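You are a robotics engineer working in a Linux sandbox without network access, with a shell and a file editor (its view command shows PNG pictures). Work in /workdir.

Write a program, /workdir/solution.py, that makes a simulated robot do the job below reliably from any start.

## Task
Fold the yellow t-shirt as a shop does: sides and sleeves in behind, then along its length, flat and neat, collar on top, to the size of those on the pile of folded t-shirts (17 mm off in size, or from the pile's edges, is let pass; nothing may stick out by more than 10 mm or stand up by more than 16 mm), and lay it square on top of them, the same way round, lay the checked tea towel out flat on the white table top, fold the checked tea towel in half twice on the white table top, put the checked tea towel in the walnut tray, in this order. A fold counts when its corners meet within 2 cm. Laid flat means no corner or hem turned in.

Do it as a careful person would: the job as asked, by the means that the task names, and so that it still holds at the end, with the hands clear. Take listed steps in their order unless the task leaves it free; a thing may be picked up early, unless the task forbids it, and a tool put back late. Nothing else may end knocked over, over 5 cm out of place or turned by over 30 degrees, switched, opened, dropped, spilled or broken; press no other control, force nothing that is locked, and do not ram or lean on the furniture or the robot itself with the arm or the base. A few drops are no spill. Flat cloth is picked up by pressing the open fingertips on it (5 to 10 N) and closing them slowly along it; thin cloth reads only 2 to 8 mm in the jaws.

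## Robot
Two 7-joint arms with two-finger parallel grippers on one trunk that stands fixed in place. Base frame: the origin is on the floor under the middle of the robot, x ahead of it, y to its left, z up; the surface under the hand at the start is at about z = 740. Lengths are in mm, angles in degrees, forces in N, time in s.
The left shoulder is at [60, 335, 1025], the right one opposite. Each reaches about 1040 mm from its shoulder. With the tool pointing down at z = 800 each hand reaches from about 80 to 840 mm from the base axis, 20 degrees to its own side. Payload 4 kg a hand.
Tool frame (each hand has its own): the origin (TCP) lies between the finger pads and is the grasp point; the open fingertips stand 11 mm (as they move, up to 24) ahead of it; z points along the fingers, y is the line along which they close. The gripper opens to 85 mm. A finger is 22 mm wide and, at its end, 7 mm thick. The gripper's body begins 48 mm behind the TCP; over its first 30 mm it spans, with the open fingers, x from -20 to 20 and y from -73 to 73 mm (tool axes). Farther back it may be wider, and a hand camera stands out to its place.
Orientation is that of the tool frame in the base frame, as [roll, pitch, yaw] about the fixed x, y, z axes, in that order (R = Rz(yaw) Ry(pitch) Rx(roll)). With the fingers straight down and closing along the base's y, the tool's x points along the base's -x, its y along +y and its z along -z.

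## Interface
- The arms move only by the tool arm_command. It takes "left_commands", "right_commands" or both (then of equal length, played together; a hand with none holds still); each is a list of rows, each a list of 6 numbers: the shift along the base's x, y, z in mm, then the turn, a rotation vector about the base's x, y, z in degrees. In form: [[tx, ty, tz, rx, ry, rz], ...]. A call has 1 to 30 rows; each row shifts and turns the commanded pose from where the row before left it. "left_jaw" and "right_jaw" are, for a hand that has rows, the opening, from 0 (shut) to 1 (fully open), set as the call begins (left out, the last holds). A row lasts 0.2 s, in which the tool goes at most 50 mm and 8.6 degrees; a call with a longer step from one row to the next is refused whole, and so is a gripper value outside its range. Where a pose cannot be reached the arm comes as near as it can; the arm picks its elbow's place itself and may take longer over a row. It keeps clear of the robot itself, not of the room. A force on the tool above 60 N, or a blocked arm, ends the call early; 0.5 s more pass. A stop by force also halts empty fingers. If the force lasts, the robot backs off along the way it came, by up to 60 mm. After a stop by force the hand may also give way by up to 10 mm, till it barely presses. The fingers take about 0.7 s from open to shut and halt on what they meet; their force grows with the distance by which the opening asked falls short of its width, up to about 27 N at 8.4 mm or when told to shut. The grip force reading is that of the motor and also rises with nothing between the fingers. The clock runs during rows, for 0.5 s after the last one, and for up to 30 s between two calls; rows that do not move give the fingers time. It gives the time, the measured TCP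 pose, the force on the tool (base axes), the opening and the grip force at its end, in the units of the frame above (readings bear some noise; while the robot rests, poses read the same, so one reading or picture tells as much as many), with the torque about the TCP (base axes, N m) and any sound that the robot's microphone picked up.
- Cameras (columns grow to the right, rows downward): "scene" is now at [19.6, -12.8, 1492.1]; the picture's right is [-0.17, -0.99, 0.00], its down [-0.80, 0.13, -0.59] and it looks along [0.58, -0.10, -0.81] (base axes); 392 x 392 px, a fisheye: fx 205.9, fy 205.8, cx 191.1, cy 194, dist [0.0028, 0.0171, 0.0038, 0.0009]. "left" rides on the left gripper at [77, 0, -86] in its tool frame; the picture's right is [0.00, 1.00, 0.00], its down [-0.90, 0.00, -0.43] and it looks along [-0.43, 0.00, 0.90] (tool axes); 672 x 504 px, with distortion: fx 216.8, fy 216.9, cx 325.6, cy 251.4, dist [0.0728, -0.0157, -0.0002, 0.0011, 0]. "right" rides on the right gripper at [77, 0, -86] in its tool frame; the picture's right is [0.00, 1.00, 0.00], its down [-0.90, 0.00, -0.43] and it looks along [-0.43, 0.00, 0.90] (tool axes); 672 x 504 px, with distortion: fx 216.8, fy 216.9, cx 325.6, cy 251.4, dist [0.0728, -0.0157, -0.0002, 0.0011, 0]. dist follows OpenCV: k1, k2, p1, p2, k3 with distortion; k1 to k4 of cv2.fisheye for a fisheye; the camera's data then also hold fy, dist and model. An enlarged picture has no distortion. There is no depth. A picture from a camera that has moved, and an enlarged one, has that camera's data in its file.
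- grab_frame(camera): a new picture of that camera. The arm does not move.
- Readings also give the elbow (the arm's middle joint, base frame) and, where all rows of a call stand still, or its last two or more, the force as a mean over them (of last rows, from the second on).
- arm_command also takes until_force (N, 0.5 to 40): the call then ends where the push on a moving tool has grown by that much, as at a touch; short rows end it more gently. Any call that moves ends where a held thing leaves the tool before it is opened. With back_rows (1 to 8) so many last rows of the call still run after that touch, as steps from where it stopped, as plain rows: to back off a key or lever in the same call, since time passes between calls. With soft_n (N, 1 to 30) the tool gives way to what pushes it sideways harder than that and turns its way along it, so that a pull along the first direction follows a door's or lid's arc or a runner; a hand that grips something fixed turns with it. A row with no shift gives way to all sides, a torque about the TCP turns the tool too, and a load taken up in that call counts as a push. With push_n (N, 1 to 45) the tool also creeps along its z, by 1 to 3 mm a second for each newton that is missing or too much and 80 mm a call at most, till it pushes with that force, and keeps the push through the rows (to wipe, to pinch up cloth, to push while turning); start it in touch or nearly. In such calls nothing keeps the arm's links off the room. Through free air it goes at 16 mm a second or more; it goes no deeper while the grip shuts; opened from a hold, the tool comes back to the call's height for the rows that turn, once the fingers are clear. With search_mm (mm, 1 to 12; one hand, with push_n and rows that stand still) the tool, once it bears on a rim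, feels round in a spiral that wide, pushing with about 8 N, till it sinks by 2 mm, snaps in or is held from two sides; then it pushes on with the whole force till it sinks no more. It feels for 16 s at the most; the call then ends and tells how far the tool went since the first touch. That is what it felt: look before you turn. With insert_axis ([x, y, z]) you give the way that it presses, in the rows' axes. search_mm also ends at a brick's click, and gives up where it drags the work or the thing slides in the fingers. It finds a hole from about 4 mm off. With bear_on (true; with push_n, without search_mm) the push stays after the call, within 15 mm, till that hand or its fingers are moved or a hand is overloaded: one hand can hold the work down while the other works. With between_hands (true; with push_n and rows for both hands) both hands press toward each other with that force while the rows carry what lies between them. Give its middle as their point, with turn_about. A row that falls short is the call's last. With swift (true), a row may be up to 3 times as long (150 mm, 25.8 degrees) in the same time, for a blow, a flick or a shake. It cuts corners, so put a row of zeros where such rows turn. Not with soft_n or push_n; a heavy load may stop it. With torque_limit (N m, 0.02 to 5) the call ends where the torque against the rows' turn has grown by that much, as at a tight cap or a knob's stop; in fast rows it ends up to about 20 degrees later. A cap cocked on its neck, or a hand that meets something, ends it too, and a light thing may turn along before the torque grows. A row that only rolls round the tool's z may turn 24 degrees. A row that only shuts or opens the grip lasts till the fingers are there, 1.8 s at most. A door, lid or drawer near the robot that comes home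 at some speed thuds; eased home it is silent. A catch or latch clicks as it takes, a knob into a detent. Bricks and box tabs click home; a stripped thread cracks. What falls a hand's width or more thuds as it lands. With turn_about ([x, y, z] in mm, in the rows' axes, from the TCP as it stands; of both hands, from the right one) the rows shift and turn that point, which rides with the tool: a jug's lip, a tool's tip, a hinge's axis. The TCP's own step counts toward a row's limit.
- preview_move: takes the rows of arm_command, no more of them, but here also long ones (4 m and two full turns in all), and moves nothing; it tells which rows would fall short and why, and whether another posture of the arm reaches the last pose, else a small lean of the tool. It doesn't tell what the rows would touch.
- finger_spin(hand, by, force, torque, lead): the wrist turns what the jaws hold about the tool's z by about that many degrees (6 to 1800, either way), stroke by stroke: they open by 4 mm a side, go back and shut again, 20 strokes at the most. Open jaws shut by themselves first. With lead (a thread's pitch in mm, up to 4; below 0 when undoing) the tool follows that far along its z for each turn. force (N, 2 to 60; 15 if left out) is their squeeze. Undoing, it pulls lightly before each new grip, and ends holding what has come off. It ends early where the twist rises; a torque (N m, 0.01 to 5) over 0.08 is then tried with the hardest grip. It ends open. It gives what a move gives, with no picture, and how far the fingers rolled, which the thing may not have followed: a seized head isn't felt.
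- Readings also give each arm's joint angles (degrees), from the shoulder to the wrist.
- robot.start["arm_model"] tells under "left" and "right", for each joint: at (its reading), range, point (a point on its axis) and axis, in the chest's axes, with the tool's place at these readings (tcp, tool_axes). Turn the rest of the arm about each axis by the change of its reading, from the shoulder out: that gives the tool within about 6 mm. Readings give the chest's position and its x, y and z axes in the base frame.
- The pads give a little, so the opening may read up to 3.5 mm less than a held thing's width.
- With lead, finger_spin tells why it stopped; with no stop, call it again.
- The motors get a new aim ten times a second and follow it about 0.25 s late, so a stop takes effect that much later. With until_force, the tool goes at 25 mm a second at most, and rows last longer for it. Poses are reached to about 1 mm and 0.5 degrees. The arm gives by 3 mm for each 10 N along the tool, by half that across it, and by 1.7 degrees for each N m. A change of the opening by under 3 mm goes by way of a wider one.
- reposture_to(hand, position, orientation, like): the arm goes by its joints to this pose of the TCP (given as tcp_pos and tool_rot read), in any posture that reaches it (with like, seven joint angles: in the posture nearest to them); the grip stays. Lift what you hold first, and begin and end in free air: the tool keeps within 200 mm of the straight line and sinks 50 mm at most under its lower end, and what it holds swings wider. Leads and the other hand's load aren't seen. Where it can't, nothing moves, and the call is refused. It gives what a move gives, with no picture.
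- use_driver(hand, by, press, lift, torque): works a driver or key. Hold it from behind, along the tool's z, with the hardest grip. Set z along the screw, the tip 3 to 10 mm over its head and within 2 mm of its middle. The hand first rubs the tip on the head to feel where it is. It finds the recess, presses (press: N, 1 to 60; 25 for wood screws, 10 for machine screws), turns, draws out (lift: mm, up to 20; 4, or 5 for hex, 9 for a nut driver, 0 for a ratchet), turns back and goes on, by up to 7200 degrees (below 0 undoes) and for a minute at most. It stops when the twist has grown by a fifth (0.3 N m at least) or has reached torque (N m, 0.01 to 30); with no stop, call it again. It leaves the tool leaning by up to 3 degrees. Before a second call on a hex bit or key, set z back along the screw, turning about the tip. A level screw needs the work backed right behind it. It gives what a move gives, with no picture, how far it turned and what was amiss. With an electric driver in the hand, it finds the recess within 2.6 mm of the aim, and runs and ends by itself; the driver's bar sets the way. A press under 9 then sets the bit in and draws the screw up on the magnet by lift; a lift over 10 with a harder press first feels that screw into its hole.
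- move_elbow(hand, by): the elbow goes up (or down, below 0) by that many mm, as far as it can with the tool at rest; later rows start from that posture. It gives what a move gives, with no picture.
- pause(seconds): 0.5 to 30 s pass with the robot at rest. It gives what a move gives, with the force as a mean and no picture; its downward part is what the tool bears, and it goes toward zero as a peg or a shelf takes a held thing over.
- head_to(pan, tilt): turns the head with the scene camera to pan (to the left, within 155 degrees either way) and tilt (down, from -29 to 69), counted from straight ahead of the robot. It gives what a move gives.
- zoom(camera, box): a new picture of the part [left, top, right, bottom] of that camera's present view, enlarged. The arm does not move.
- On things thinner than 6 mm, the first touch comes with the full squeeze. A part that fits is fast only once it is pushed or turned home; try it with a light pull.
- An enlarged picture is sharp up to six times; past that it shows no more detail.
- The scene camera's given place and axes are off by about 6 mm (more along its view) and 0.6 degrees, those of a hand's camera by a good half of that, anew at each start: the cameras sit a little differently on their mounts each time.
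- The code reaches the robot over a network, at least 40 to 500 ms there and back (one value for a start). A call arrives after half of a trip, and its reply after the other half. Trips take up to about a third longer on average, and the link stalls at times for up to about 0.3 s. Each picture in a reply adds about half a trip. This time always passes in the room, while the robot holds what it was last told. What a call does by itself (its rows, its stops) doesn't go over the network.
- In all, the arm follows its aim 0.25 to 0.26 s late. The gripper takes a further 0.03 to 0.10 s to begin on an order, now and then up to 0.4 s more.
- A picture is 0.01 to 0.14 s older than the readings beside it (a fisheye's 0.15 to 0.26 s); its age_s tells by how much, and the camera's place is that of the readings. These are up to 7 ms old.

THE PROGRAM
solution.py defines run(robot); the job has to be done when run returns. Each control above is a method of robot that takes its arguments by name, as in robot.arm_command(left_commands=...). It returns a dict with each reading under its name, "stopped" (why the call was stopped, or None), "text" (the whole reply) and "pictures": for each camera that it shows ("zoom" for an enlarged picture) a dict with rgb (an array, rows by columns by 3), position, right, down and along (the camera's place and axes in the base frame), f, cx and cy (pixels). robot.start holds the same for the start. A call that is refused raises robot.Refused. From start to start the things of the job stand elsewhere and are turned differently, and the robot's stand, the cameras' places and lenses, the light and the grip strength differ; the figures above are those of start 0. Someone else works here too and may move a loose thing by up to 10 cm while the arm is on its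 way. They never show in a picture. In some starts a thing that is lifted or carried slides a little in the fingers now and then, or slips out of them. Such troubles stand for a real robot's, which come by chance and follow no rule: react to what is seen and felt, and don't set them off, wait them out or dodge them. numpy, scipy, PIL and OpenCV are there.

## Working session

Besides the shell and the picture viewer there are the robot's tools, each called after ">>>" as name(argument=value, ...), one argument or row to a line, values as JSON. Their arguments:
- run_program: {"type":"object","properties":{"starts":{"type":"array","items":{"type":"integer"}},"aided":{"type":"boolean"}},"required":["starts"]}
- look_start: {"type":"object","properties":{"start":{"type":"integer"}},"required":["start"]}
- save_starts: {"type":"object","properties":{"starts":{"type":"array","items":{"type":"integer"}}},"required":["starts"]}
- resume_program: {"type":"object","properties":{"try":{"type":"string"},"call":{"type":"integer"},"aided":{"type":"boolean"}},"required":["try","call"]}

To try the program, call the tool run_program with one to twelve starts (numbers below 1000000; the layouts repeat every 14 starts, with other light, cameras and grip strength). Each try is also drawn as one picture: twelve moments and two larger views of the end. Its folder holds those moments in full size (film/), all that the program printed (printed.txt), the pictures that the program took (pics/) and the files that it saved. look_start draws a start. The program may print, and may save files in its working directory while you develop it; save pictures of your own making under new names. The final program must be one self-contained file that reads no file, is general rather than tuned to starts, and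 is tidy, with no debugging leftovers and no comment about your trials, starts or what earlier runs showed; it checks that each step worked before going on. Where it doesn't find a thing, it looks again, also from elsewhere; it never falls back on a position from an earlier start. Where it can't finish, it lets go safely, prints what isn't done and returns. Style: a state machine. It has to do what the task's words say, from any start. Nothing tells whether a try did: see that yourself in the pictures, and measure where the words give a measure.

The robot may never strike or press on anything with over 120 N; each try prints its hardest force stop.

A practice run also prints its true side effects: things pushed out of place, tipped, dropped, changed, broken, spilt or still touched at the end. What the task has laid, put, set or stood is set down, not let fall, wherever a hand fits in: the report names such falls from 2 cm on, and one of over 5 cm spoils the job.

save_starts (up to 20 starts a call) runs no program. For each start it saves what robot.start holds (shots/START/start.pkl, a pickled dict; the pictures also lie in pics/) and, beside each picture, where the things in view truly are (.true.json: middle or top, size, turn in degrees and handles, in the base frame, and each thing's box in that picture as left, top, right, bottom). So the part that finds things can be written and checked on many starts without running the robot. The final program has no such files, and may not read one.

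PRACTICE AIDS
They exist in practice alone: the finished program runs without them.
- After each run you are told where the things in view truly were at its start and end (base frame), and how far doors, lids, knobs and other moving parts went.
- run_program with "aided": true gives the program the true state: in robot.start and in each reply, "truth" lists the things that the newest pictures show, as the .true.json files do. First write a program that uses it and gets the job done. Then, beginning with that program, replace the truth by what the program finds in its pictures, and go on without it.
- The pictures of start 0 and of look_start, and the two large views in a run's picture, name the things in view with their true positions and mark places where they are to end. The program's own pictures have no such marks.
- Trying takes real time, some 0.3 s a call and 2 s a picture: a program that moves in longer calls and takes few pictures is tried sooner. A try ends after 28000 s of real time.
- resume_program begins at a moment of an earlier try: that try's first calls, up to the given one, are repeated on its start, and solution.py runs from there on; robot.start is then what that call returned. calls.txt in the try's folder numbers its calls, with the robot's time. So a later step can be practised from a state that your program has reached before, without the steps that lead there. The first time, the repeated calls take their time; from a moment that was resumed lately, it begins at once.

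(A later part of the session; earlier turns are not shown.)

```bash
cd /workdir && sed -n 1,330p src/g_job.py
```

```text
# ---------------------------------------------------------------- the job

class Job:
    """The state machine. A state is a method that looks, acts and names the next state."""

    # state: (how often it may be entered, what follows a setback, what follows if it is out of reach)
    STATES = {
        "survey": (3, "survey", "survey"),
        "park_tray": (16, "park_tray", "park_tray"),
        "spread_shirt": (40, "spread_shirt", "spread_shirt"),
        "lift_shirt": (24, "spread_shirt", "shake_out_shirt"),
        "shake_out_shirt": (8, "spread_shirt", "spread_shirt"),
        "fold_first_side": (8, "spread_shirt", "lift_shirt"),
        "fold_second_side": (8, "fold_second_side", "shake_out_shirt"),
        "fetch_pile": (12, "fetch_pile", "clear_pile"),
        "fold_onto_pile": (6, "fetch_pile", "clear_pile"),
        "check_shirt": (6, "clear_pile", "clear_pile"),
        "clear_pile": (10, "clear_pile", "clear_pile"),
        "return_pile": (20, "return_pile", "return_pile"),
        "spread_towel": (90, "spread_towel", "spread_towel"),
        "lift_towel": (40, "spread_towel", "spread_towel"),
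        "smooth_towel": (30, "spread_towel", "spread_towel"),
        "shift_towel": (30, "spread_towel", "spread_towel"),
        "check_fold": (40, "check_fold", "clear_tray"),
        "edge_towel": (50, "check_fold", "clear_tray"),
        "halve_towel": (16, "check_fold", "clear_tray"),
        "quarter_towel": (12, "check_fold", "clear_tray"),
        "fetch_tray": (20, "fetch_tray", "fetch_tray"),
        "load_tray": (8, "check_fold", "clear_tray"),
        "check_towel": (8, "clear_tray", "clear_tray"),
        "clear_tray": (12, "clear_tray", "park_tray"),
        "return_tray": (8, "return_tray", "return_tray"),
    }
    PATIENCE = 2100.0
    STEPS = ("fold the t-shirt and lay it on the pile", "put the pile back in its place",
             "lay the tea towel out flat", "fold the tea towel in half twice", "put the tea towel in the tray",
             "put the tray back in its place")
    STRIP_LENGTH, STRIP_WIDTHS, HEM_GAP = 446.0, np.array([178.0, 174.0]), 14.0
    COLLAR_HALF, TOW_HEIGHT = 230.0, 78.0
    EDGE_GRIP = 19.0
    # for each round of strokes: the least part of the towel's area, the most that a side and a corner may lack
    WORTH_STROKING = ((0.865, 72, 30), (0.9, 55, 20), (0.92, 42, 17))

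    def __init__(self, robot):
        self.arms = Arms(robot)
        self.bench = Bench(self.arms)
        self.visits = Counter()
        self.done = dict.fromkeys(self.STEPS, False)
        self.pile_home = self.tray_home = self.dock = None
        self.shirt = self.shirt_frame = self.packet_offset = None
        self.towel = None
        self.folds = 0
        self.given_up = False
        self.last_held = np.empty((0, 2))
        self.best_area = 0.0
        self.tries = Counter()

    def run(self, state="survey"):
        while state != "finished":
            limit, after_setback, if_out_of_reach = self.STATES[state]
            self.visits[state] += 1
            out_of_time = state.startswith("lift") and self.arms.reading["time_s"] > self.PATIENCE
            if self.visits[state] > limit or out_of_time:
                state = self.give_up(state)
                continue
            try:
                state = getattr(self, state)()
            except Setback as setback:
                print(f"{state}: {setback}")
                self.bench.set_down()
                state = if_out_of_reach if isinstance(setback, OutOfReach) else after_setback
        left = [step for step, done in self.done.items() if not done]
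        print("Not done: " + "; ".join(left) if left else "The job is done.")

    def give_up(self, state):
        """Leave the rest undone, but put the pile and the tray back."""
        print(f"Giving up in {state}.")
        self.given_up = True
        if state in ("survey", "return_tray"):
            return "finished"
        return "return_tray" if state == "return_pile" else "return_pile"

    def may_try(self, what, times):
        self.tries[what] += 1
        return self.tries[what] <= times

    def mark(self, step, done=True):
        self.done[self.STEPS[step]] = done

    # -- making room

    def survey(self):
        bench = self.bench
        for hand in HANDS:
            self.arms.reset_posture(hand)
        bench.calibrate()
        view = bench.overview()
        self.tray_home = bench.see_tray(view)
        bench.pile_height = self.arms.feel_height(find_pile(view, bench.table, bench.pile_height).origin, 85) + 2
        self.arms.withdraw()
        self.pile_home = bench.see_pile(view)
        bench.choose_zone()
        self.dock = self.choose_dock()
        return "park_tray"

    def choose_dock(self):
        """Where the pile is to stand for both hands to reach it, with room for the shirt before its collar."""
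        pile, table = self.bench.pile, self.bench.table
        near, left = table.origin + table.size / [-2, 2]
        ahead = pile.size[0] / 2 + self.HEM_GAP + self.STRIP_LENGTH
        y = min(-170, left - 20 - ahead)
        way = y - pile.origin[1]
        leans = np.arange(-4.0, 13.0)
        arc = pile.origin[0] - way * np.tan(np.radians(wrap(pile.angle - 90) + leans) / 2)
        xs = arc + np.clip(near + 128 - arc, -way ** 2 / 2000, way ** 2 / 2000)
        best = np.argmin(abs(xs - ahead * np.sin(np.radians(leans)) - near - 130) + 3 * abs(leans))
        return Frame((xs[best], y), 90 + leans[best])

    def park_tray(self):
        """Slide the tray out of the room that the cloths and the pile need."""
        bench = self.bench
        tray = bench.see_tray()
        beside_dock = self.dock.moved(350, -90)
        areas = [bench.zone, Box(beside_dock.origin, beside_dock.angle, (480, 400))]
        areas += [Box(frame.origin, frame.angle, bench.pile.size + [90, 40])
                  for frame in steered(self.pile_home, self.dock, 4)]
        needed = np.vstack([resample(area.corners(-inset), 40) for area in areas
                            for inset in np.arange(0, area.size.min() / 2, 90)])
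        if bench.tray_clearance(np.r_[tray.origin, tray.angle][None], needed)[0] > -12 or not self.may_try("park", 4):
            del self.tries["park"]
            return "spread_towel" if self.packet_offset else "spread_shirt"
        places = bench.tray_places()
        places = places[bench.tray_room(places) > 10]
        cost = (norm(places - np.r_[tray.origin, tray.angle]) + 4 * np.maximum(0, 35 - bench.tray_room(places))
                + 25 * np.maximum(0, 5 - bench.tray_clearance(places, needed)))
        places = places[np.argsort(cost)]
        sides = np.sign(bench.zone.local(places[:, :2])[:, 1])
        bench.slide_tray([*places[sides == sides[0]][:48:6], *places[sides != sides[0]][:48:12]])
        return "park_tray"

    def clear_towel_away(self, far):
        """Slide the heaped towel beside the working strip, and with far into the table's far corner."""
        bench = self.bench
        if "towel" not in bench.cloth_borders:
            return False
        heap = bounding_box(bench.cloth_borders["towel"], 0)
        middle = heap.origin - [12, 0]
        edge = bench.table.corners(-15)[0] - heap.size / 2
        goal = np.minimum(bench.spot(570, 235 + heap.size[1] / 2), edge)
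        goal = np.array([goal[0] if far else middle[0], max(goal[1], min(middle[1], edge[1]))])
        if norm(goal - middle) < (90 if far else 35):
            return False
        bench.shift_heap(middle, goal)
        bench.overview()
        return True

    # -- the shirt

    def see_shirt(self, floor=0.0, thickness=5.0):
        self.shirt = Shirt(*self.bench.look("shirt"), floor, thickness)
        return self.shirt

    def spread_shirt(self):
        """See whether the shirt lies flat and face up."""
        if self.visits["spread_shirt"] == 1:
            self.clear_towel_away(far=False)
        shirt = self.see_shirt()
        if shirt.area > 1.15e5 and shirt.print_shows:
            self.shirt_frame = whole = shirt.fit(*PATTERN)
            if (shirt.match(whole, "chest") > 0.5 and shirt.match(whole, "hem", "waist") > 0.25
                    and shirt.match(whole, "shoulder", "collar") > 0.1):
                del self.tries["shirt lift"]
                return "fold_first_side"
        return "lift_shirt" if self.may_try("shirt lift", 7) else "shake_out_shirt"

    def lift_shirt(self):
        """Lift the shirt by its shoulders if they show, else by its tips, and lay it down trailing."""
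        shirt = self.shirt
        top = shirt.fit("collar", "shoulder", "chest") if shirt.area > 6e4 else None
        if top and shirt.match(top, "collar") + shirt.match(top, "shoulder") > 1.0:
            outward = top.axes[0]
            grips = [(shirt.closest(top.world([396, 130 * sign])) - 16 * outward, top.angle) for sign in (1, -1)]
            with contextlib.suppress(OutOfReach):
                self.bench.lift_and_lay(grips, lambda span: (385, 275, 0), outward=outward,
                                        turn_over=not shirt.print_shows, opening=34)
                return "spread_shirt"
        self.lift_by_tips(Cloth(shirt.view, shirt.view.opened(shirt.mask, 9)))
        return "spread_shirt"

    def lift_by_tips(self, heap):
        """Lift a cloth by its near left and near right tips; draw them apart first if they lie to one side."""
        bench = self.bench
        grips = [heap.tip_grip(heap.extreme(ray(way)), 18) for way in (140, -112)]
        for hand, (point, _) in zip(HANDS, grips):
            if SIDE[hand] * bench.zone.local(point)[1] < 20:
                return bench.draw(point, bench.spot(350, 100 * SIDE[hand]))
        try:
            bench.lift_and_lay(grips, lambda span: (390, 280, 0), opening=44)
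        except OutOfReach:
            bench.draw(grips[1][0], bench.spot(300, -170))

    def shake_out_shirt(self):
        """Hang the shirt from one end, so that all its folds fall open."""
        shirt = self.see_shirt()
        way = self.shirt_frame.axes[0] if self.shirt_frame else ray(90)
        del self.tries["shirt lift"]
        self.bench.trail_out(shirt.tip_grip(shirt.extreme(way), 20), 460)
        return "spread_shirt"

    def side_crease(self, frame, asides):
        """The two points, at hem and shoulder, by which a side is folded under."""
        return np.array([frame.world([self.shirt.crossing(frame, asides[0])[0] + 17, asides[0]]),
                         frame.world([self.shirt.crossing(frame, asides[1])[1] - 19, asides[1]])])

    def fold_first_side(self):
        """Hang the shirt from one side's crease and lay it down in line with the pile's dock."""
        frame = self.shirt_frame
        neck = self.shirt.refine(frame, np.vstack([pattern_edge("collar"), pattern_edge("shoulder")])).world([410, 0])
        frame = Frame(frame.origin, heading(neck - frame.origin))
        if self.clear_towel_away(far=True):
            self.clear_towel_away(far=True)
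        points = self.side_crease(frame, self.STRIP_WIDTHS / 2 + 3)
        self.shirt_frame = self.dock.moved(self.bench.pile.size[0] / 2 + self.HEM_GAP + 5)
        crease, span = between(points, frame.angle + 90)
        goal, _ = between(self.shirt_frame.world(frame.local(points)), self.shirt_frame.angle + 90)
        self.bench.fold_under(crease, span, goal.moved(-12), 310, stretch=4)
        return "fold_second_side"

    def fold_second_side(self):
        """Lift the other crease till side and sleeve hang, and lay it down again with them behind."""
        shirt, frame = self.see_shirt(), self.shirt_frame
        edge, stray = shirt.side(frame, 1)
        size = bounding_box(shirt.border, frame.angle).size
        self.note("first side", np.polyval(edge, [15, 400]), stray, size, shirt.area)
        if size[1] < self.STRIP_WIDTHS[1] + 25:
            return "fetch_pile"
        if self.fault(not shirt.print_shows or stray > 14 or abs(size[0] - self.STRIP_LENGTH) > 35
                      or abs(np.polyval(edge, [15, 400]) - self.STRIP_WIDTHS / 2).max() > 25, "first side fold"):
            return "shake_out_shirt"
        points = self.side_crease(frame, np.polyval(edge, [15, 400]) - self.STRIP_WIDTHS - 3)
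        crease, span = between(points, frame.angle - 90)
        lift = [(crease, along, height, 0) for along, height in ((0, 2), (-60, 110), (-165, 172), (-150, 135))]
        self.bench.carry(lift + laying(crease.moved(-12), 7, 28), span, stretch=4)
        return "fetch_pile"

    def fetch_pile(self):
        """Check the strip that the shirt now is, and push the pile up to its hem."""
        bench = self.bench
        shirt = self.see_shirt(thickness=10)
        strip = shirt.folded_box(self.shirt_frame)
        (left, left_stray), (right, right_stray) = (shirt.side(strip, sign) for sign in (1, -1))
        widths = np.polyval(left - right, [-200, 180])
        self.note("strip", strip.origin, strip.angle, strip.size, widths, left_stray, right_stray)
        if self.fault(not shirt.print_shows or abs(strip.size[0] - self.STRIP_LENGTH) > 30
                      or max(left_stray, right_stray) > 14 or abs(widths - self.STRIP_WIDTHS).max() > 24, "strip"):
            return "clear_pile"
        self.shirt_frame = strip
        pile = bench.see_pile()
        goal = strip.moved(-strip.size[0] / 2 - self.HEM_GAP - pile.size[0] / 2)
        if pile.local(goal.origin)[0] > 25:
            bench.push_pile(goal)
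            pile = bench.see_pile()
        self.note("pile", goal.local(pile.origin), pile.angle - goal.angle)
        return "fetch_pile" if pile.local(goal.origin)[0] > 40 else "fold_onto_pile"

    def fold_onto_pile(self):
        """Tow the strip by its middle, low over its own hem half, which rolls under, and onto the pile."""
        strip, pile, floor = self.shirt_frame, self.bench.pile, self.bench.pile_height
        crease = strip.moved(strip.size[0] / 2 - self.COLLAR_HALF, turn=180)
        sides = self.shirt.crossing(crease.moved(0, turn=90), 0)
        crease = crease.moved(0, np.mean(sides))
        goal = pile.moved(12 - pile.size[0] / 2, turn=180)
        high = self.TOW_HEIGHT
        tow = [(crease.toward(goal, part), 0, height, 0) for part, height in
               ((0, 2), (0.06, 0.65 * high), (0.22, high), (0.5, high + 10), (0.66, floor + 20 + 0.55 * high))]
        self.bench.carry(tow + laying(goal, floor + 11, 20), np.ptp(sides) - 42, opening=44, settle=4)
        self.arms.withdraw()
        with contextlib.suppress(OutOfReach):
            self.bench.pat(pile.world([[-88, 60], [-88, -60]]), pile.angle, floor + 12)
        return "check_shirt"

    def check_shirt(self):
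        """Measure the folded shirt against the pile under it."""
        bench, pile = self.bench, self.bench.pile
        shirt = self.see_shirt(bench.pile_height, 22)
        view, box, local = shirt.view, shirt.folded_box(pile), pile.local(shirt.border)
        half = pile.size / 2 + [6, 4]
        (left, left_stray), (right, right_stray) = (shirt.side(pile, sign) for sign in (1, -1))
        ends = np.array([local[:, 0].max(), -local[:, 0].min()]) - half[0]
        sides = np.array([np.polyval(left, [-90, 80]), -np.polyval(right, [-90, 80])]) - half[1]
        off = max(abs(ends).max(), abs(sides).max(), abs(ends.sum()), abs(sides.sum(axis=0)).max())
        bare = view.area(view.opened(pile_colours(view, bench.table), 4) & (pile.beyond(view.points) > 38))
        self.note("packet", ends, sides, left_stray, right_stray, bare)
        if self.fault(not shirt.print_shows or off > 18 or max(left_stray, right_stray) > 10 or bare > 1500,
                      "folded shirt"):
            return "clear_pile"
        self.mark(0)
        self.packet_offset = (*box.local(pile.origin), pile.angle - box.angle)
        return "return_pile"

    def clear_pile(self):
        """Get a shirt that is to be folded anew off the pile."""
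        bench, shirt = self.bench, self.see_shirt()
        if bench.pile.beyond(np.vstack([shirt.border, shirt.centre])).min() > 0:
            return "return_pile"
        bench.lift_off(shirt, bench.pile, bench.pile_height + 15)
        return "clear_pile"

    def return_pile(self):
        bench = self.bench
        if self.packet_offset:
            under = self.see_shirt(bench.pile_height, 22).folded_box(bench.pile).moved(*self.packet_offset)
            bench.pile = Box(under.origin, under.angle, bench.pile.size)
        else:
            bench.see_pile()
        miss = bench.pile.local(self.pile_home.origin)
        self.note("pile from home", miss, bench.pile.angle - self.pile_home.angle)
        if abs(miss[0]) > 15 and self.may_try("push", 4):
            bench.push_pile(self.pile_home)
            bench.pile = self.pile_home
            return "return_pile"
        del self.tries["push"]
        self.mark(1, norm(miss) < 40)
        if self.given_up:
            return "return_tray"
        return "spread_towel" if self.packet_offset else "shake_out_shirt"

    # -- the towel

    def see_towel(self):
```

```bash
cd /workdir && sed -n 331,620p src/g_job.py; ls runs/024_start67; cat dev/lg.sh dev/harness.py
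```

```text
        self.towel = Towel(*self.bench.look("towel"), self.bench.table)
        return self.towel

    def see_folded_towel(self):
        view, mask = self.bench.look("towel")
        self.towel = Towel(view, bright_part(view, mask), self.bench.table, 4)
        return self.towel

    def lies_open(self, least_area, shortfall, corner_loss):
        towel = self.towel
        return (towel.area > least_area * TOWEL_SIZE.prod() and (TOWEL_SIZE - towel.side_lengths()).max() < shortfall
                and towel.corner_losses().max() < corner_loss)

    def needed_shift(self):
        """What takes the open towel wholly onto the table and leaves room for the hands round it."""
        overhang = self.bench.spot(0)[0] - self.towel.border[:, 0].min()
        room, thing = self.bench.room(self.towel.border)
        side = np.sign(self.towel.centre[1] - thing.origin[1])
        return np.array([(2 * overhang + 50) * (overhang > -8), side * (95 - room) * (room < 62)])

    def spread_towel(self):
        """Choose what the towel needs to lie flat, a short hem in front. Handling curls it, which is allowed for."""
        towel = self.see_towel()
        curl, stroked = min(self.tries["open lift"], 8), self.tries["stroke"]
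        flat = (self.lies_open(0.938 - 0.002 * curl, 21 + 1.5 * curl, 12 + curl)
                and towel.bluntness().max() < 9 + curl and abs(towel.skew()) < 20 + curl)
        self.mark(2, flat and self.lies_open(0.93, 28, 17) and self.bench.table.beyond(towel.border).max() < 0)
        if not self.lies_open(*self.WORTH_STROKING[0]):
            return "lift_towel"
        if self.needed_shift().any() and self.may_try("shift", 2):
            return "shift_towel"
        if stroked and self.lies_across():
            return "lift_towel"
        if not stroked or not flat and any(self.lies_open(*limits) for limits in self.WORTH_STROKING[stroked:]):
            return "smooth_towel"
        if not flat or self.tries.pop("side grip", 0):
            return "lift_towel"
        self.folds = 0
        self.slide_towel(self.overhang())
        return "edge_towel"

    def lies_across(self):
        return abs(wrap(self.towel.box.angle, 180)) > 20

    def lift_towel(self):
        """Lift the towel by a hem if one shows, else by two tips, else by one, and lay it down trailing."""
        towel, tries = self.towel, self.tries
        nearly_open = towel.area > 0.85 * TOWEL_SIZE.prod()
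        tries["idle lift"] = 0 if towel.area > 1.04 * self.best_area or nearly_open else tries["idle lift"] + 1
        tries["open lift"] += nearly_open
        tries["stroke"] = tries["shift"] = tries["square"] = 0
        self.best_area = 0 if nearly_open else max(self.best_area, towel.area)
        depth = 21 + 20 * min(tries["idle lift"], 2)
        lifts = self.sound_sides() if nearly_open else self.hems_and_tips() if tries["idle lift"] < 3 else ()
        for (ends, is_hem), slack in itertools.product(lifts, (16, 50)):
            with contextlib.suppress(OutOfReach):
                self.note("lift", is_hem, ends)
                self.last_held = self.bench.lift_and_lay(
                    self.hem_grips(ends) if is_hem else [towel.tip_grip(end, depth) for end in ends],
                    functools.partial(self.towel_bed, is_hem),
                    outward=np.mean(ends, axis=0) - towel.centre, opening=38, release=24,
                    slack=slack if is_hem else 50, wipe=is_hem)
                return "spread_towel"
        tip = max(towel.tips(), default=0,
                  key=lambda i: towel.corner_likeness(i) + norm(towel.border[i] - towel.centre) / 300
                  - max(0, towel.border[i][0] - 780) / 150)
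        self.note("trail", towel.border[tip])
        self.last_held, self.best_area, tries["idle lift"] = np.empty((0, 2)), 0, 0
        self.bench.trail_out(towel.tip_grip(towel.border[tip], 20), 470)
        return "spread_towel"

    def towel_bed(self, by_hem, span):
        """How far the towel hangs from hands this far apart, and where it has room all round: depth, side."""
        length = np.interp(span, [270, 370, 470], [425, 300, 270])
        return length, min(265, length / 2 + (60 if by_hem else 120)), max(20 - self.bench.spot(0)[1], span / 2 - 142)

    def hem_grips(self, ends):
        """Pinches across a hem; after a lift that opened nothing farther in, where they take the top layer alone."""
        along = unit(ends[1] - ends[0])
        inset = (32, 40) if self.tries["idle lift"] else (19, 13)
        return [(end + inset[0] * sign * along + inset[1] * left_of(along), heading(along) + 90)
                for end, sign in zip(ends, (1, -1))]

    def just_held(self, ends):
        return all((norm(self.last_held - end) < 75).any() for end in ends)

    def sound_sides(self):
        """The sides of a nearly open towel, the soundest first: what is turned in opens when it trails."""
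        towel = self.towel
        short = np.maximum(0, (0.98 * TOWEL_SIZE - towel.side_lengths()).ravel())
        flaws = np.maximum(0, towel.corner_losses()) + 0.3 * (short + np.roll(short, 1))
        sides = np.stack([towel.corners, np.roll(towel.corners, -1, axis=0)], axis=1)
        facing_robot = unit(sides.mean(axis=1) - towel.centre)[:, 0] < -0.5
        cost = flaws + np.roll(flaws, -1) + 0.5 * short + 40 * facing_robot + [12, 0, 12, 0]
        cost += [25 * self.just_held(ends) for ends in sides]
        return [(ends, True) for ends in sides[np.argsort(cost)]]

    def hems_and_tips(self):
        """(two points, whether they end a hem) to lift the towel by, most promising first."""
        towel = self.towel
        hems = [(ends, True) for score, *ends in towel.hems() if score > 0.45 and not self.just_held(ends)]
        corner = {tip: towel.corner_likeness(tip) for tip in towel.tips()}
        pairs = []
        for i, j in itertools.combinations(corner, 2):
            ends = towel.border[[i, j]]
            if norm(ends[0] - ends[1]) > 150 and not self.just_held(ends):
                pairs.append((norm(ends[0] - ends[1]) + 150 * (corner[i] + corner[j]), ends))
        tips = [(ends, False) for score, ends in sorted(pairs, key=lambda pair: -pair[0]) if score > 330]
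        return hems[:3] + tips[:2]

    def stroke_side(self, ends, lead_in, overrun):
        """Stroke along a side of the towel, from so far before its ends to so far beyond them."""
        out = unit(ends - ends[::-1])
        inward = left_of(out[1])
        starts = np.array([self.towel.closest(point) for point in ends - lead_in * out]) + 13 * inward
        overruns = np.array([[min(overrun, self.bench.room(end)[0] - 55)] for end in ends])
        if overruns.min() > 0:
            with contextlib.suppress(OutOfReach):
                self.bench.stroke_out(strokes(starts, ends + overruns * out + 4 * inward - starts))
        if abs(out[0, 0]) > 0.5:
            self.arms.withdraw()

    def smooth_towel(self):
        """Stroke along the long hems out over the corners; after that along the hems that fall short."""
        towel = self.towel
        shortfalls = np.maximum(0, (0.985 * TOWEL_SIZE - towel.side_lengths()).ravel())
        for hem in (0, 2) if self.may_try("stroke", 1) else np.flatnonzero(shortfalls >= min(8, shortfalls.max())):
            self.note("stroke", hem)
            self.stroke_side(towel.corners[[hem, (hem + 1) % 4]], 50 if hem % 2 else 95, 20 + shortfalls[hem] / 2)
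        return "spread_towel"

    def shift_towel(self):
        """Draw the open towel along the table by its leading corners."""
        towel, shift = self.towel, self.needed_shift()
        leading = towel.corners[np.argsort(towel.corners @ shift)[2:]]
        self.bench.tug(strokes(leading + 0.2 * (towel.centre - leading), shift))
        return "spread_towel"

    def folded_size(self):
        """How deep and how wide the towel is when it lies ready at the table's edge."""
        length, width = TOWEL_SIZE
        return np.array([(length, width), (width, length / 2), (width / 2, length / 2)][self.folds])

    def overhang(self):
        return (-22, -21, -32)[self.folds]

    def slide_towel(self, depth):
        """Slide the towel till its near end lies along the table's edge at that depth; False if it does already.

        Once folded, that end may droop, so it is reckoned from the far one.
        """
        box, size, quartered = self.towel.box, self.folded_size() - 2, self.folds // 2
        if self.folds:
            pivot = size[0] / 2
            here = Frame(box.origin, 30 + wrap(box.angle + 90 * quartered - 30, 180))
            here = here.moved(box.size[quartered] / 2 - pivot)
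        else:
            pivot = 52
            here = between(self.towel.end(180), 0)[0].moved(pivot)
        goal = Frame((self.bench.spot(depth + pivot)[0], here.origin[1]), 0)
        self.note("beyond", goal.origin[0] - here.origin[0], here.angle * 10)
        if abs(here.angle) < 1.7 and norm(goal.origin - here.origin) < 4.5 + self.tries["slide"]:
            return False
        near, far, aside = 52 - pivot, size[0] - 52 - pivot, size[1] / 2 - 26
        leading = far if goal.origin[0] > here.origin[0] + 3 else near
        points = [(far, aside), (near, -aside)] if here.angle > 45 else [(leading, aside), (leading, -aside)]
        frames = [here.toward(goal, part) for part in np.linspace(0, 1, 2 + round(abs(here.angle) / 15))]
        self.bench.tug([[pose(frame.world(point), 3 + 2.5 * self.folds, frame.angle + 90) for frame in frames]
                        for point in points])
        return True

    def check_fold(self):
        """See that the layers lie on each other: a corner that missed would make the outline larger."""
        towel = self.see_folded_towel()
        folds = int((towel.area < np.array([0.7, 0.36]) * TOWEL_SIZE.prod()).sum())
        if folds > self.folds:
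            del self.tries["side grip"]
        self.folds = folds
        across = folds == 1 and self.lies_across()
        self.best_area, self.last_held = 1.1 * towel.area, towel.end(180 if across else 90)
        size = np.sort(self.folded_size())[::-1]
        excess = bounding_box(towel.border, towel.box.angle).size - size
        self.note("folded?", towel.box.size - size, excess, towel.side_lengths() - size, towel.corner_losses())
        if self.fault(excess.max() > 18 or (towel.box.size - size).min() < -17
                      or self.bench.tray.beyond(towel.border).min() < 0 or self.tries["side grip"] > 2, "towel's fold"):
            return "clear_tray"
        self.mark(3, folds == 2)
        self.slide_towel(20 if across else self.overhang())
        return "edge_towel"

    def side_grips(self):
        """The points before the table's edge at which the towel is taken, left and right; deeper after a miss."""
        edge, depth = Frame(self.bench.spot(-self.EDGE_GRIP), 0), 21 + 5 * self.tries["side grip"]
        self.tries["side grip"] += 1
        spare = (20, 20 if self.folds else 250)
        return edge.world([[0, self.towel.side(edge, sign, spare)[0][1] - depth * sign] for sign in (1, -1)])

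    def tray_goal(self):
        return np.array([self.bench.spot(245)[0], self.towel.centre[1], 90])

    def tray_ready(self):
        tray = self.bench.tray
        return norm(tray.origin - self.tray_goal()[:2]) < 45 and abs(wrap(tray.angle - 90, 180)) < 4

    def edge_towel(self):
        """Slide the folded towel till its near end overhangs the table's edge."""
        self.see_folded_towel()
        if self.slide_towel(self.overhang()):
            return "edge_towel" if self.may_try("slide", 8) else "clear_tray"
        del self.tries["slide"]
        return ("halve_towel", "quarter_towel", "load_tray" if self.tray_ready() else "fetch_tray")[self.folds]

    def halve_towel(self):
        """Turn the overhanging hem over onto the far one, corners onto corners."""
        grips, near, far = self.side_grips(), self.towel.end(180), self.towel.end(0)
        ahead = far[:, 0] + np.clip(near[:, 0] - grips[:, 0], -10, 4)
        self.bench.fold_over(grips, np.c_[ahead, grips[:, 1] + (far - near)[:, 1].mean() - [1, -1]], ONE_LAYER)
        return "check_fold"

    def quarter_towel(self):
        """Turn the overhanging end of the halved towel over onto the far one."""
        towel, grips = self.towel, self.side_grips()
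        crease = towel.box.origin[0] + (towel.box.size[0] - TOWEL_SIZE[1]) / 2
        slant = towel.side(Frame((0, 0), 0), -1, (15, 15))[0][0] * TOWEL_SIZE[1]
        self.bench.fold_over(grips, np.c_[2 * crease - grips[:, 0], grips[:, 1] + slant - [2, 0]], TWO_LAYERS)
        return "check_fold"

    def fetch_tray(self):
        """Slide the tray up behind the folded towel."""
        self.bench.see_tray()
        if self.tray_ready():
            return "edge_towel"
        self.bench.slide_tray([self.tray_goal()])
        return "fetch_tray"

    def load_tray(self):
        """Hang the towel from its last fold and lay it on the tray's floor."""
        grips = self.side_grips()
        self.bench.lift_over_rim(grips, grips + self.bench.tray.origin - [68, 0] - grips.mean(axis=0))
        return "check_towel"

    def check_towel(self):
        """See that the towel lies within the tray's rims and is still folded."""
        tray = self.bench.see_tray()
        view, mask = self.bench.look("towel")
        border = Cloth(view, bright_part(view, mask), TRAY_FLOOR + 3, TRAY_FLOOR + 9).border
        excess = bounding_box(border, fit_box(border).angle).size - TOWEL_SIZE / 2
        self.note("in tray?", tray.beyond(border).max(), excess)
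        if self.fault(tray.beyond(border).max() > 0 or excess.max() > 18 or excess.min() < -30, "towel in the tray"):
            return "clear_tray"
        self.mark(4)
        return "return_tray"

    def clear_tray(self):
        """Get a towel that is to be folded anew off the tray."""
        bench, towel = self.bench, self.see_towel()
        self.mark(3, False)
        if bench.tray.beyond(towel.border).min() > 0:
            return "park_tray"
        bench.lift_off(towel, bench.tray, TRAY_HEIGHT)
        self.best_area = 0
        return "clear_tray"

    def return_tray(self):
        bench, home = self.bench, self.tray_home
        tray = bench.see_tray()
        self.note("tray from home", tray.origin - home.origin, wrap(tray.angle - home.angle, 180))
        if norm(tray.origin - home.origin) > 20 or abs(wrap(tray.angle - home.angle, 180)) > 10:
            bench.slide_tray([np.r_[home.origin, home.angle]])
            return "return_tray"
        self.mark(5)
        return "finished"

    def note(self, *values):
        pass

    def fault(self, found, what):
        if found:
            print(f"The {what} is not neat; doing it again.")
        return found


def run(robot):
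    Job(robot).run()
c002_scene.json
c002_scene.png
c004_scene.json
c004_scene.png
c005_scene.json
c005_scene.png
c007_scene.json
c007_scene.png
c008_scene.json
c008_scene.png
c010_scene.json
c010_scene.png
c011_scene.json
c011_scene.png
c012_scene.json
c012_scene.png
c013_scene.json
c013_scene.png
c014_scene.json
c014_scene.png
c020_scene.json
c020_scene.png
c021_scene.json
c021_scene.png
c022_scene.json
c022_scene.png
c023_scene.json
c023_scene.png
c024_scene.json
c024_scene.png
c031_scene.json
c031_scene.png
c032_scene.json
c032_scene.png
c033_scene.json
c033_scene.png
c034_scene.json
c034_scene.png
c035_scene.json
c035_scene.png
c040_scene.json
c040_scene.png
c045_scene.json
c045_scene.png
c046_scene.json
c046_scene.png
c047_scene.json
c047_scene.png
c056_scene.json
c056_scene.png
c057_scene.json
c057_scene.png
c064_scene.json
c064_scene.png
c065_scene.json
c065_scene.png
c070_scene.json
c070_scene.png
c075_scene.json
c075_scene.png
c076_scene.json
c076_scene.png
calls.txt
film
film.png
log.txt
pics
printed.txt
solution.py
v01_spread_towel_towel.jpg
v01_spread_towel_towel.pkl
v02_edge_towel_towel.jpg
v02_edge_towel_towel.pkl
v03_halve_towel_held.jpg
v04_check_fold_towel.jpg
v04_check_fold_towel.pkl
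v05_edge_towel_towel.jpg
v05_edge_towel_towel.pkl
v06_edge_towel_towel.jpg
v06_edge_towel_towel.pkl
v07_quarter_towel_held.jpg
v08_check_fold_towel.jpg
v08_check_fold_towel.pkl
#!/bin/bash
# lg.sh rundir fromPIC toPIC
awk "/PIC $2 /,/PIC $3 /" $1/log.txt | grep -v "preview\|T checke\|T yellow\|stops so far" | sed 's/ q\[.*//; s/real [0-9.]* ([0-9]*)//; s/arm_command//' | paste -sd' ' | sed 's/  */ /g; s/, /,/g; s/ \([0-9]\+\) sim/\n\1/g' | cut -c1-${4:-190}
# ---- development harness
import time, pickle, json, traceback
SH, TW = 'yellow t-shirt', 'checked tea towel'
LOG = open('log.txt', 'a')
def log(*a):
    print(*a, file=LOG, flush=True)
def rnd(v, n=0):
    v = np.round(np.asarray(v, float), n)
    return (v.astype(int) if n == 0 else v).tolist()
class Spy:
    def __init__(s, robot):
        s._r = robot; s.start = robot.start; s.Refused = robot.Refused; s.truth = {}; s.n = 0; s.t0 = time.time()
        s._t(robot.start)
    def _t(s, r):
        for t in r.get('truth') or []: s.truth[t['name']] = t
    def show(s, name):
        t = s.truth.get(name)
        if t: log('   T', name[:6], {k: rnd(t[k], 2 if k == 'lies_open' else 0) for k in ('own_corners', 'neck', 'lies_open', 'top_z', 'corners', 'centre', 'yaw') if k in t})
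    def __getattr__(s, name):
        f = getattr(s._r, name)
        def g(**k):
            t = time.time()
            try: r = f(**k)
            except s.Refused as e:
                log('REFUSED', name, e); raise
            s.n += 1; s._t(r)
            msg = '%d %s real %.1f (%.0f)' % (s.n, name, time.time() - t, time.time() - s.t0)
            if 'left_tcp_pos' in r:
                n = max([len(v) for a, v in k.items() if a.endswith('commands')] + [0])
                msg += ' sim %.1f rows %d %s %s' % (r['time_s'], n, {a: (round(v, 2) if isinstance(v, float) else v) for a, v in k.items() if not isinstance(v, list)} or '', r['stopped'] or '')
                for h in HANDS:
                    if h + '_commands' in k or k.get('hand') == h:
                        msg += '\n      %s %s F%s w%.1f g%.0f q%s' % (h[0], rnd(r[h + '_tcp_pos'], 1), rnd(r.get(h + '_mean force', r[h + '_contact_force']), 1), r[h + '_gripper_width'], r[h + '_finger_force'], rnd(r[h + '_joint angles']))
                for l in r['text'].split('\n'):
                    if not l.startswith(('left_', 'right_', 'time_s', 'chest', 'head', 'left joints', 'right joints', 'stopped')): msg += '\n     !! ' + l
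            elif name == 'preview_move': msg += ' ' + r['text']
            for c, p in r['pictures'].items():
                cv2.imwrite('c%03d_%s.png' % (s.n, k.get('camera', c)), p['rgb'][:, :, ::-1])
                json.dump({a: (np.asarray(v).tolist()) for a, v in p.items() if a != 'rgb'}, open('c%03d_%s.json' % (s.n, k.get('camera', c)), 'w'))
            log(msg)
            return r
        return g
SHIRT_XY = [(770,341),(789,308),(799,521),(796,297),(786,136),(809,328),(794,323),(778,440),(787,250),(785,367),(787,184),(773,509),(780,293),(793,504)]
def start_number():
    import os, re
    return int(re.search(r'start(\d+)', os.getcwd()).group(1))
```

```bash
cd /workdir && sed -n '/^15 /,/^20 /p' runs/024_start67/log.txt | cut -c1-150; python3 mont.py 4 380 runs/024_start67/v0*.jpg; cat src/d_towel_vision.py
```

```text
15 arm_command real 3.5 (31) sim 201.0 rows 11  
      l [637.8, 178.0, 966.2] F[0.2, 0.1, -0.3] w0.0 g21 q[29, 46, 34, 57, -24, 83, -90]
      r [639.7, -79.8, 966.1] F[-0.2, 0.1, -0.1] w0.0 g24 q[16, 51, -22, 44, 17, 87, 59]
16 arm_command real 1.4 (32) sim 201.9 rows 1  
      l [638.0, 178.4, 965.9] F[0.2, -0.2, -0.3] w0.0 g22 q[29, 46, 34, 58, -24, 83, -90]
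      r [639.6, -80.3, 966.3] F[0.1, -0.0, 0.4] w0.0 g24 q[16, 51, -23, 45, 17, 87, 59]
17 arm_command real 1.3 (34) sim 202.7 rows 1  
      l [638.0, 178.4, 965.8] F[0.2, 0.2, -0.3] w0.0 g21 q[29, 46, 34, 58, -24, 83, -90]
      r [639.5, -80.2, 966.3] F[-0.0, 0.2, 0.1] w0.0 g23 q[16, 51, -23, 45, 17, 87, 59]
18 arm_command real 1.1 (35) sim 203.5 rows 1  
      l [638.0, 178.4, 965.8] F[0.1, 0.0, -0.0] w0.0 g22 q[29, 46, 34, 58, -24, 83, -90]
      r [639.6, -80.2, 966.2] F[0.0, -0.0, 0.1] w0.0 g24 q[16, 51, -23, 45, 17, 87, 59]
19 arm_command real 3.6 (38) sim 206.9 rows 13  
      l [379.2, 517.2, 1027.0] F[0.4, 0.6, 0.2] w0.0 g22 q[-35, 10, -5, 99, 1, 71, 30]
      r [380.1, -521.8, 1024.9] F[-0.5, 0.1, -0.1] w0.0 g24 q[-30, 10, 1, 99, -1, 70, 32]
20 zoom real 1.1 (39)
# ---------------------------------------------------------------- reading the towel

def towel_mask(view, table):
    """Red and pink checks, and the white ones that lie between them."""
    red = view.opened(red_checks(view) & (table.beyond(view.points) < 60), 1.5)
    tinted = (view.warmth > 0.14) & (view.yellowness < 0.55 * view.warmth)
    tinted &= view.grown(red, 1.3 * CHECK) & (view.value > 0.45) | view.grown(red, 3 * CHECK) & (view.value > 0.75)
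    half = round(0.68 * CHECK / view.mm)
    padded = np.pad(view.opened(tinted, 1).astype(np.uint8), half + 1)
    bridged = padded.copy()
    for angle in range(0, 180, 10):
        line = np.zeros((2 * half + 1, 2 * half + 1), np.uint8)
        end = np.round(half * ray(angle)).astype(int)
        cv2.line(line, (half - end).tolist(), (half + end).tolist(), 1)
        bridged |= cv2.morphologyEx(padded, cv2.MORPH_CLOSE, line | line[::-1, ::-1])
    return main_patch(bridged[half + 1:-half - 1, half + 1:-half - 1] > 0, red)


def bright_part(view, mask):
    """A flat towel's mask without the dull wood beside it."""
    return main_patch(view.opened(mask & (view.value > 0.55 * np.median(view.value[mask])), 3))


def with_white_hems(view, mask, table):
    """The mask, grown to the smoothest line along which the brightness steps down to the table."""
    border = view.outline(view.closed(mask, 6), 1.5)
    normals = unit(ndimage.gaussian_filter1d(outward(border), 4, axis=0, mode="wrap"))
    offsets = np.arange(-3, 15, 0.5)

    def across(shift):
        return border[:, None] + (offsets + shift)[:, None] * normals[:, None]

    red = np.log(view.blurred(view.rgb[..., 0], 0.7) + 0.05)
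    step = np.clip(view.read(red, across(-1.5)) - view.read(red, across(1.5)), 0, 0.25)
    not_table_edge = (table.beyond(across(5)) < 0) | (table.beyond(across(-6)) > 0)
    score = step * not_table_edge - 0.002 * abs(offsets)
    score -= np.clip(view.read(view.warmth * (view.value > 0.55), across(3)) - 0.1, 0, 0.2)
    bend = 0.03 * abs(offsets - offsets[:, None])
    totals = [score[0]]
    for row in score[1:]:
        totals.append(row + (totals[-1] - bend).max(axis=1))
    chosen = [totals[-1].argmax()]
    for total in totals[-2::-1]:
        chosen.append((total - bend[chosen[-1]]).argmax())
    return view.filled(border + (offsets[chosen[::-1], None] - view.mm) * normals)


class Cloth:
    """A cloth as it is seen lying on the table."""

    STEP = 2.0

    def __init__(self, view, mask, near_height=1.0, far_height=2.0):
        self.view, self.mask = view, mask
        self.border = view.footprint(mask, near_height, far_height)
        self.area = cv2.contourArea(self.border.astype(np.float32))
        self.centre = view.points[mask].mean(axis=0)

    def extreme(self, direction):
        return self.border[(self.border @ direction).argmax()]

    def closest(self, point):
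        return self.border[norm(self.border - point).argmin()]

    def inward(self, point, radius=45.0):
        """Direction from a point of the outline into the cloth."""
        cloth = self.view.points[self.mask]
        near = cloth[norm(cloth - point) < radius]
        return unit((near.mean(axis=0) if len(near) else self.centre) - point)

    def tip_grip(self, tip, depth):
        """(point, yaw) for a pinch across a tip of the outline."""
        inward = self.inward(tip)
        return tip + depth * inward, heading(inward)

    def crossing(self, frame, aside):
        """Where the cloth begins and ends on a line that runs along a frame's heading."""
        local = frame.local(self.border)
        along = local[abs(local[:, 1] - aside) < 6, 0]
        if not len(along):
            raise Setback("the cloth is not where it is to be folded")
        return along.min(), along.max()

    def side(self, frame, sign, spare=(30, 55)):
        """The line that the left (1) or right (-1) side follows in a frame, and how far it strays from it."""
        local = frame.local(self.border)
        low, high = local.min(axis=0), local.max(axis=0)
        local = local[(local[:, 0] > low[0] + spare[0]) & (local[:, 0] < high[0] - spare[1])]
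        local = local[sign * (local[:, 1] - (low[1] + high[1]) / 2) > 0]
        if len(local) < 20:
            raise Setback("the cloth has lost its shape")
        line = np.polyfit(*local.T, 1)
        return line, abs(local[:, 1] - np.polyval(line, local[:, 0])).max()


class Towel(Cloth):
    """Its hems run with the checks, so they can be told from most folds."""

    def __init__(self, view, mask, table, thickness=2.0):
        super().__init__(view, with_white_hems(view, mask, table), thickness / 3, thickness)
        down, right = np.gradient(view.blurred(np.sqrt(np.clip(view.warmth, 0.02, 1)), 1.5))
        slope = (down + 1j * right) * ~view.grown(~self.mask, 4)
        weave = slope ** 4 / (abs(slope) ** 2 + 1e-12)
        self.weave = [view.blurred(part, 3) for part in (weave.real, weave.imag, abs(weave))]
        self.box = fit_box(self.border)
        self.corners = np.array([self.extreme(ray(self.box.angle + a)) for a in (45, 135, 225, 315)])

    def along(self, index, mm):
        """The point that far along the outline from one of its points."""
        return self.border[(index + np.round(np.divide(mm, self.STEP)).astype(int)) % len(self.border)]

    def tips(self):
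        """Indices of the points at which the outline turns sharply."""
        index = np.arange(len(self.border))
        turn = sum(wrap(heading(self.along(index, mm) - self.border) - heading(self.border - self.along(index, -mm)))
                   for mm in (16, 32, 48)) / 3
        return index[(turn == ndimage.maximum_filter1d(turn, 41, mode="wrap")) & (turn > 28)]

    def with_checks(self, start, end):
        """1 where the checks just inside a stretch of the outline run along it, 0 where they run askew."""
        strip = np.linspace(start, end, 40)[:, None] + np.arange(4, 30, 3)[:, None] * left_of(unit(end - start))
        real, imaginary, total = (self.view.read(part, strip).sum() for part in self.weave)
        askew = wrap(heading([real, imaginary]) / 4 - heading(end - start), 90)
        return np.exp(-(askew / 12) ** 2) * min(1.0, np.hypot(real, imaginary) / (0.14 * total + 1e-9))

    def corner_likeness(self, tip):
        a, b, c, d = self.along(tip, [-70, -14, 14, 70])
        square = np.exp(-((wrap(heading(d - c) - heading(b - a)) - 90) / 28) ** 2)
        return square * min(self.with_checks(a, b), self.with_checks(c, d))

    def hem_likeness(self, first, last):
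        """From 0 to 1, how much the outline from one tip to another is straight and runs with the checks."""
        start, end = self.border[[first, last]]
        between = np.roll(self.border, -first, axis=0)[:(last - first) % len(self.border) + 1]
        bulge = -Frame(start, heading(end - start)).local(between)[:, 1]
        thirds = between[np.linspace(0, len(between) - 1, 4).astype(int)]
        checks = np.mean([self.with_checks(*part) for part in itertools.pairwise(thirds)])
        return checks * np.exp(-(bulge.max() / 32) ** 2 - (bulge.min() / 55) ** 2)

    def hems(self):
        """(score, end, end) for the stretches that may be a whole hem, likeliest first."""
        corner = {tip: self.corner_likeness(tip) for tip in self.tips()}
        found = []
        for first, last in itertools.permutations(corner, 2):
            length = norm(self.border[first] - self.border[last])
            if 190 < length < TOWEL_SIZE[0] + 20:
                whole = np.exp(-(abs(length + 8 - TOWEL_SIZE).min() / 28) ** 2)
                ends = corner[first] + corner[last] + 0.7 * whole + length / 1400
                found.append((ends * self.hem_likeness(first, last), *self.border[[first, last]]))
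        return sorted(found, key=lambda hem: -hem[0])

    def side_lengths(self):
        """Between the corners: a row of length and width for each pair of opposite sides."""
        return norm(self.corners - np.roll(self.corners, -1, axis=0)).reshape(2, 2)

    def side_lines(self):
        """The lines that the ends (0) and the sides (1) of the box follow, by (axis, sign)."""
        local = self.box.local(self.border)
        lines = {}
        for axis, sign in itertools.product((0, 1), (1, -1)):
            side = local[(sign * local[:, axis] > 0) & (abs(local[:, 1 - axis]) < 0.35 * self.box.size[1 - axis])]
            lines[axis, sign] = np.polyfit(side[:, 1 - axis], side[:, axis], 1)
        return lines

    def skew(self):
        """By how much the first diagonal is longer than the second, going by the sides and by the corners."""
        slant = sum(slope for slope, _ in self.side_lines().values())
        by_sides = slant * TOWEL_SIZE.prod() / norm(TOWEL_SIZE)
        return 0.6 * by_sides - 0.4 * np.diff(norm(self.corners[:2] - self.corners[2:]))[0]

    def bluntness(self):
        """By how much each corner is broader than a right angle would be."""
        tips = (Frame(corner, self.box.angle + 45 + 90 * i).local(self.border) for i, corner in enumerate(self.corners))
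        return np.array([np.ptp(tip[tip[:, 0] > -9, 1]) / 2 - 9 for tip in tips])

    def end(self, way):
        """The two corners that lie toward a heading, the one with the greater y first."""
        corners = np.array([self.extreme(ray(way + turn)) for turn in (45, -45)])
        return corners[np.argsort(-corners[:, 1])]

    def corner_losses(self):
        """How far the cloth falls short of each point at which two of its sides would meet."""
        local, lines = self.box.local(self.border), self.side_lines()
        losses = []
        for a, b in ((1, 1), (-1, 1), (-1, -1), (1, -1)):
            meet = np.linalg.solve([[1, -lines[0, a][0]], [-lines[1, b][0], 1]], [lines[0, a][1], lines[1, b][1]])
            losses.append(((meet - local) @ unit([a, b])).min())
        return np.array(losses)
```

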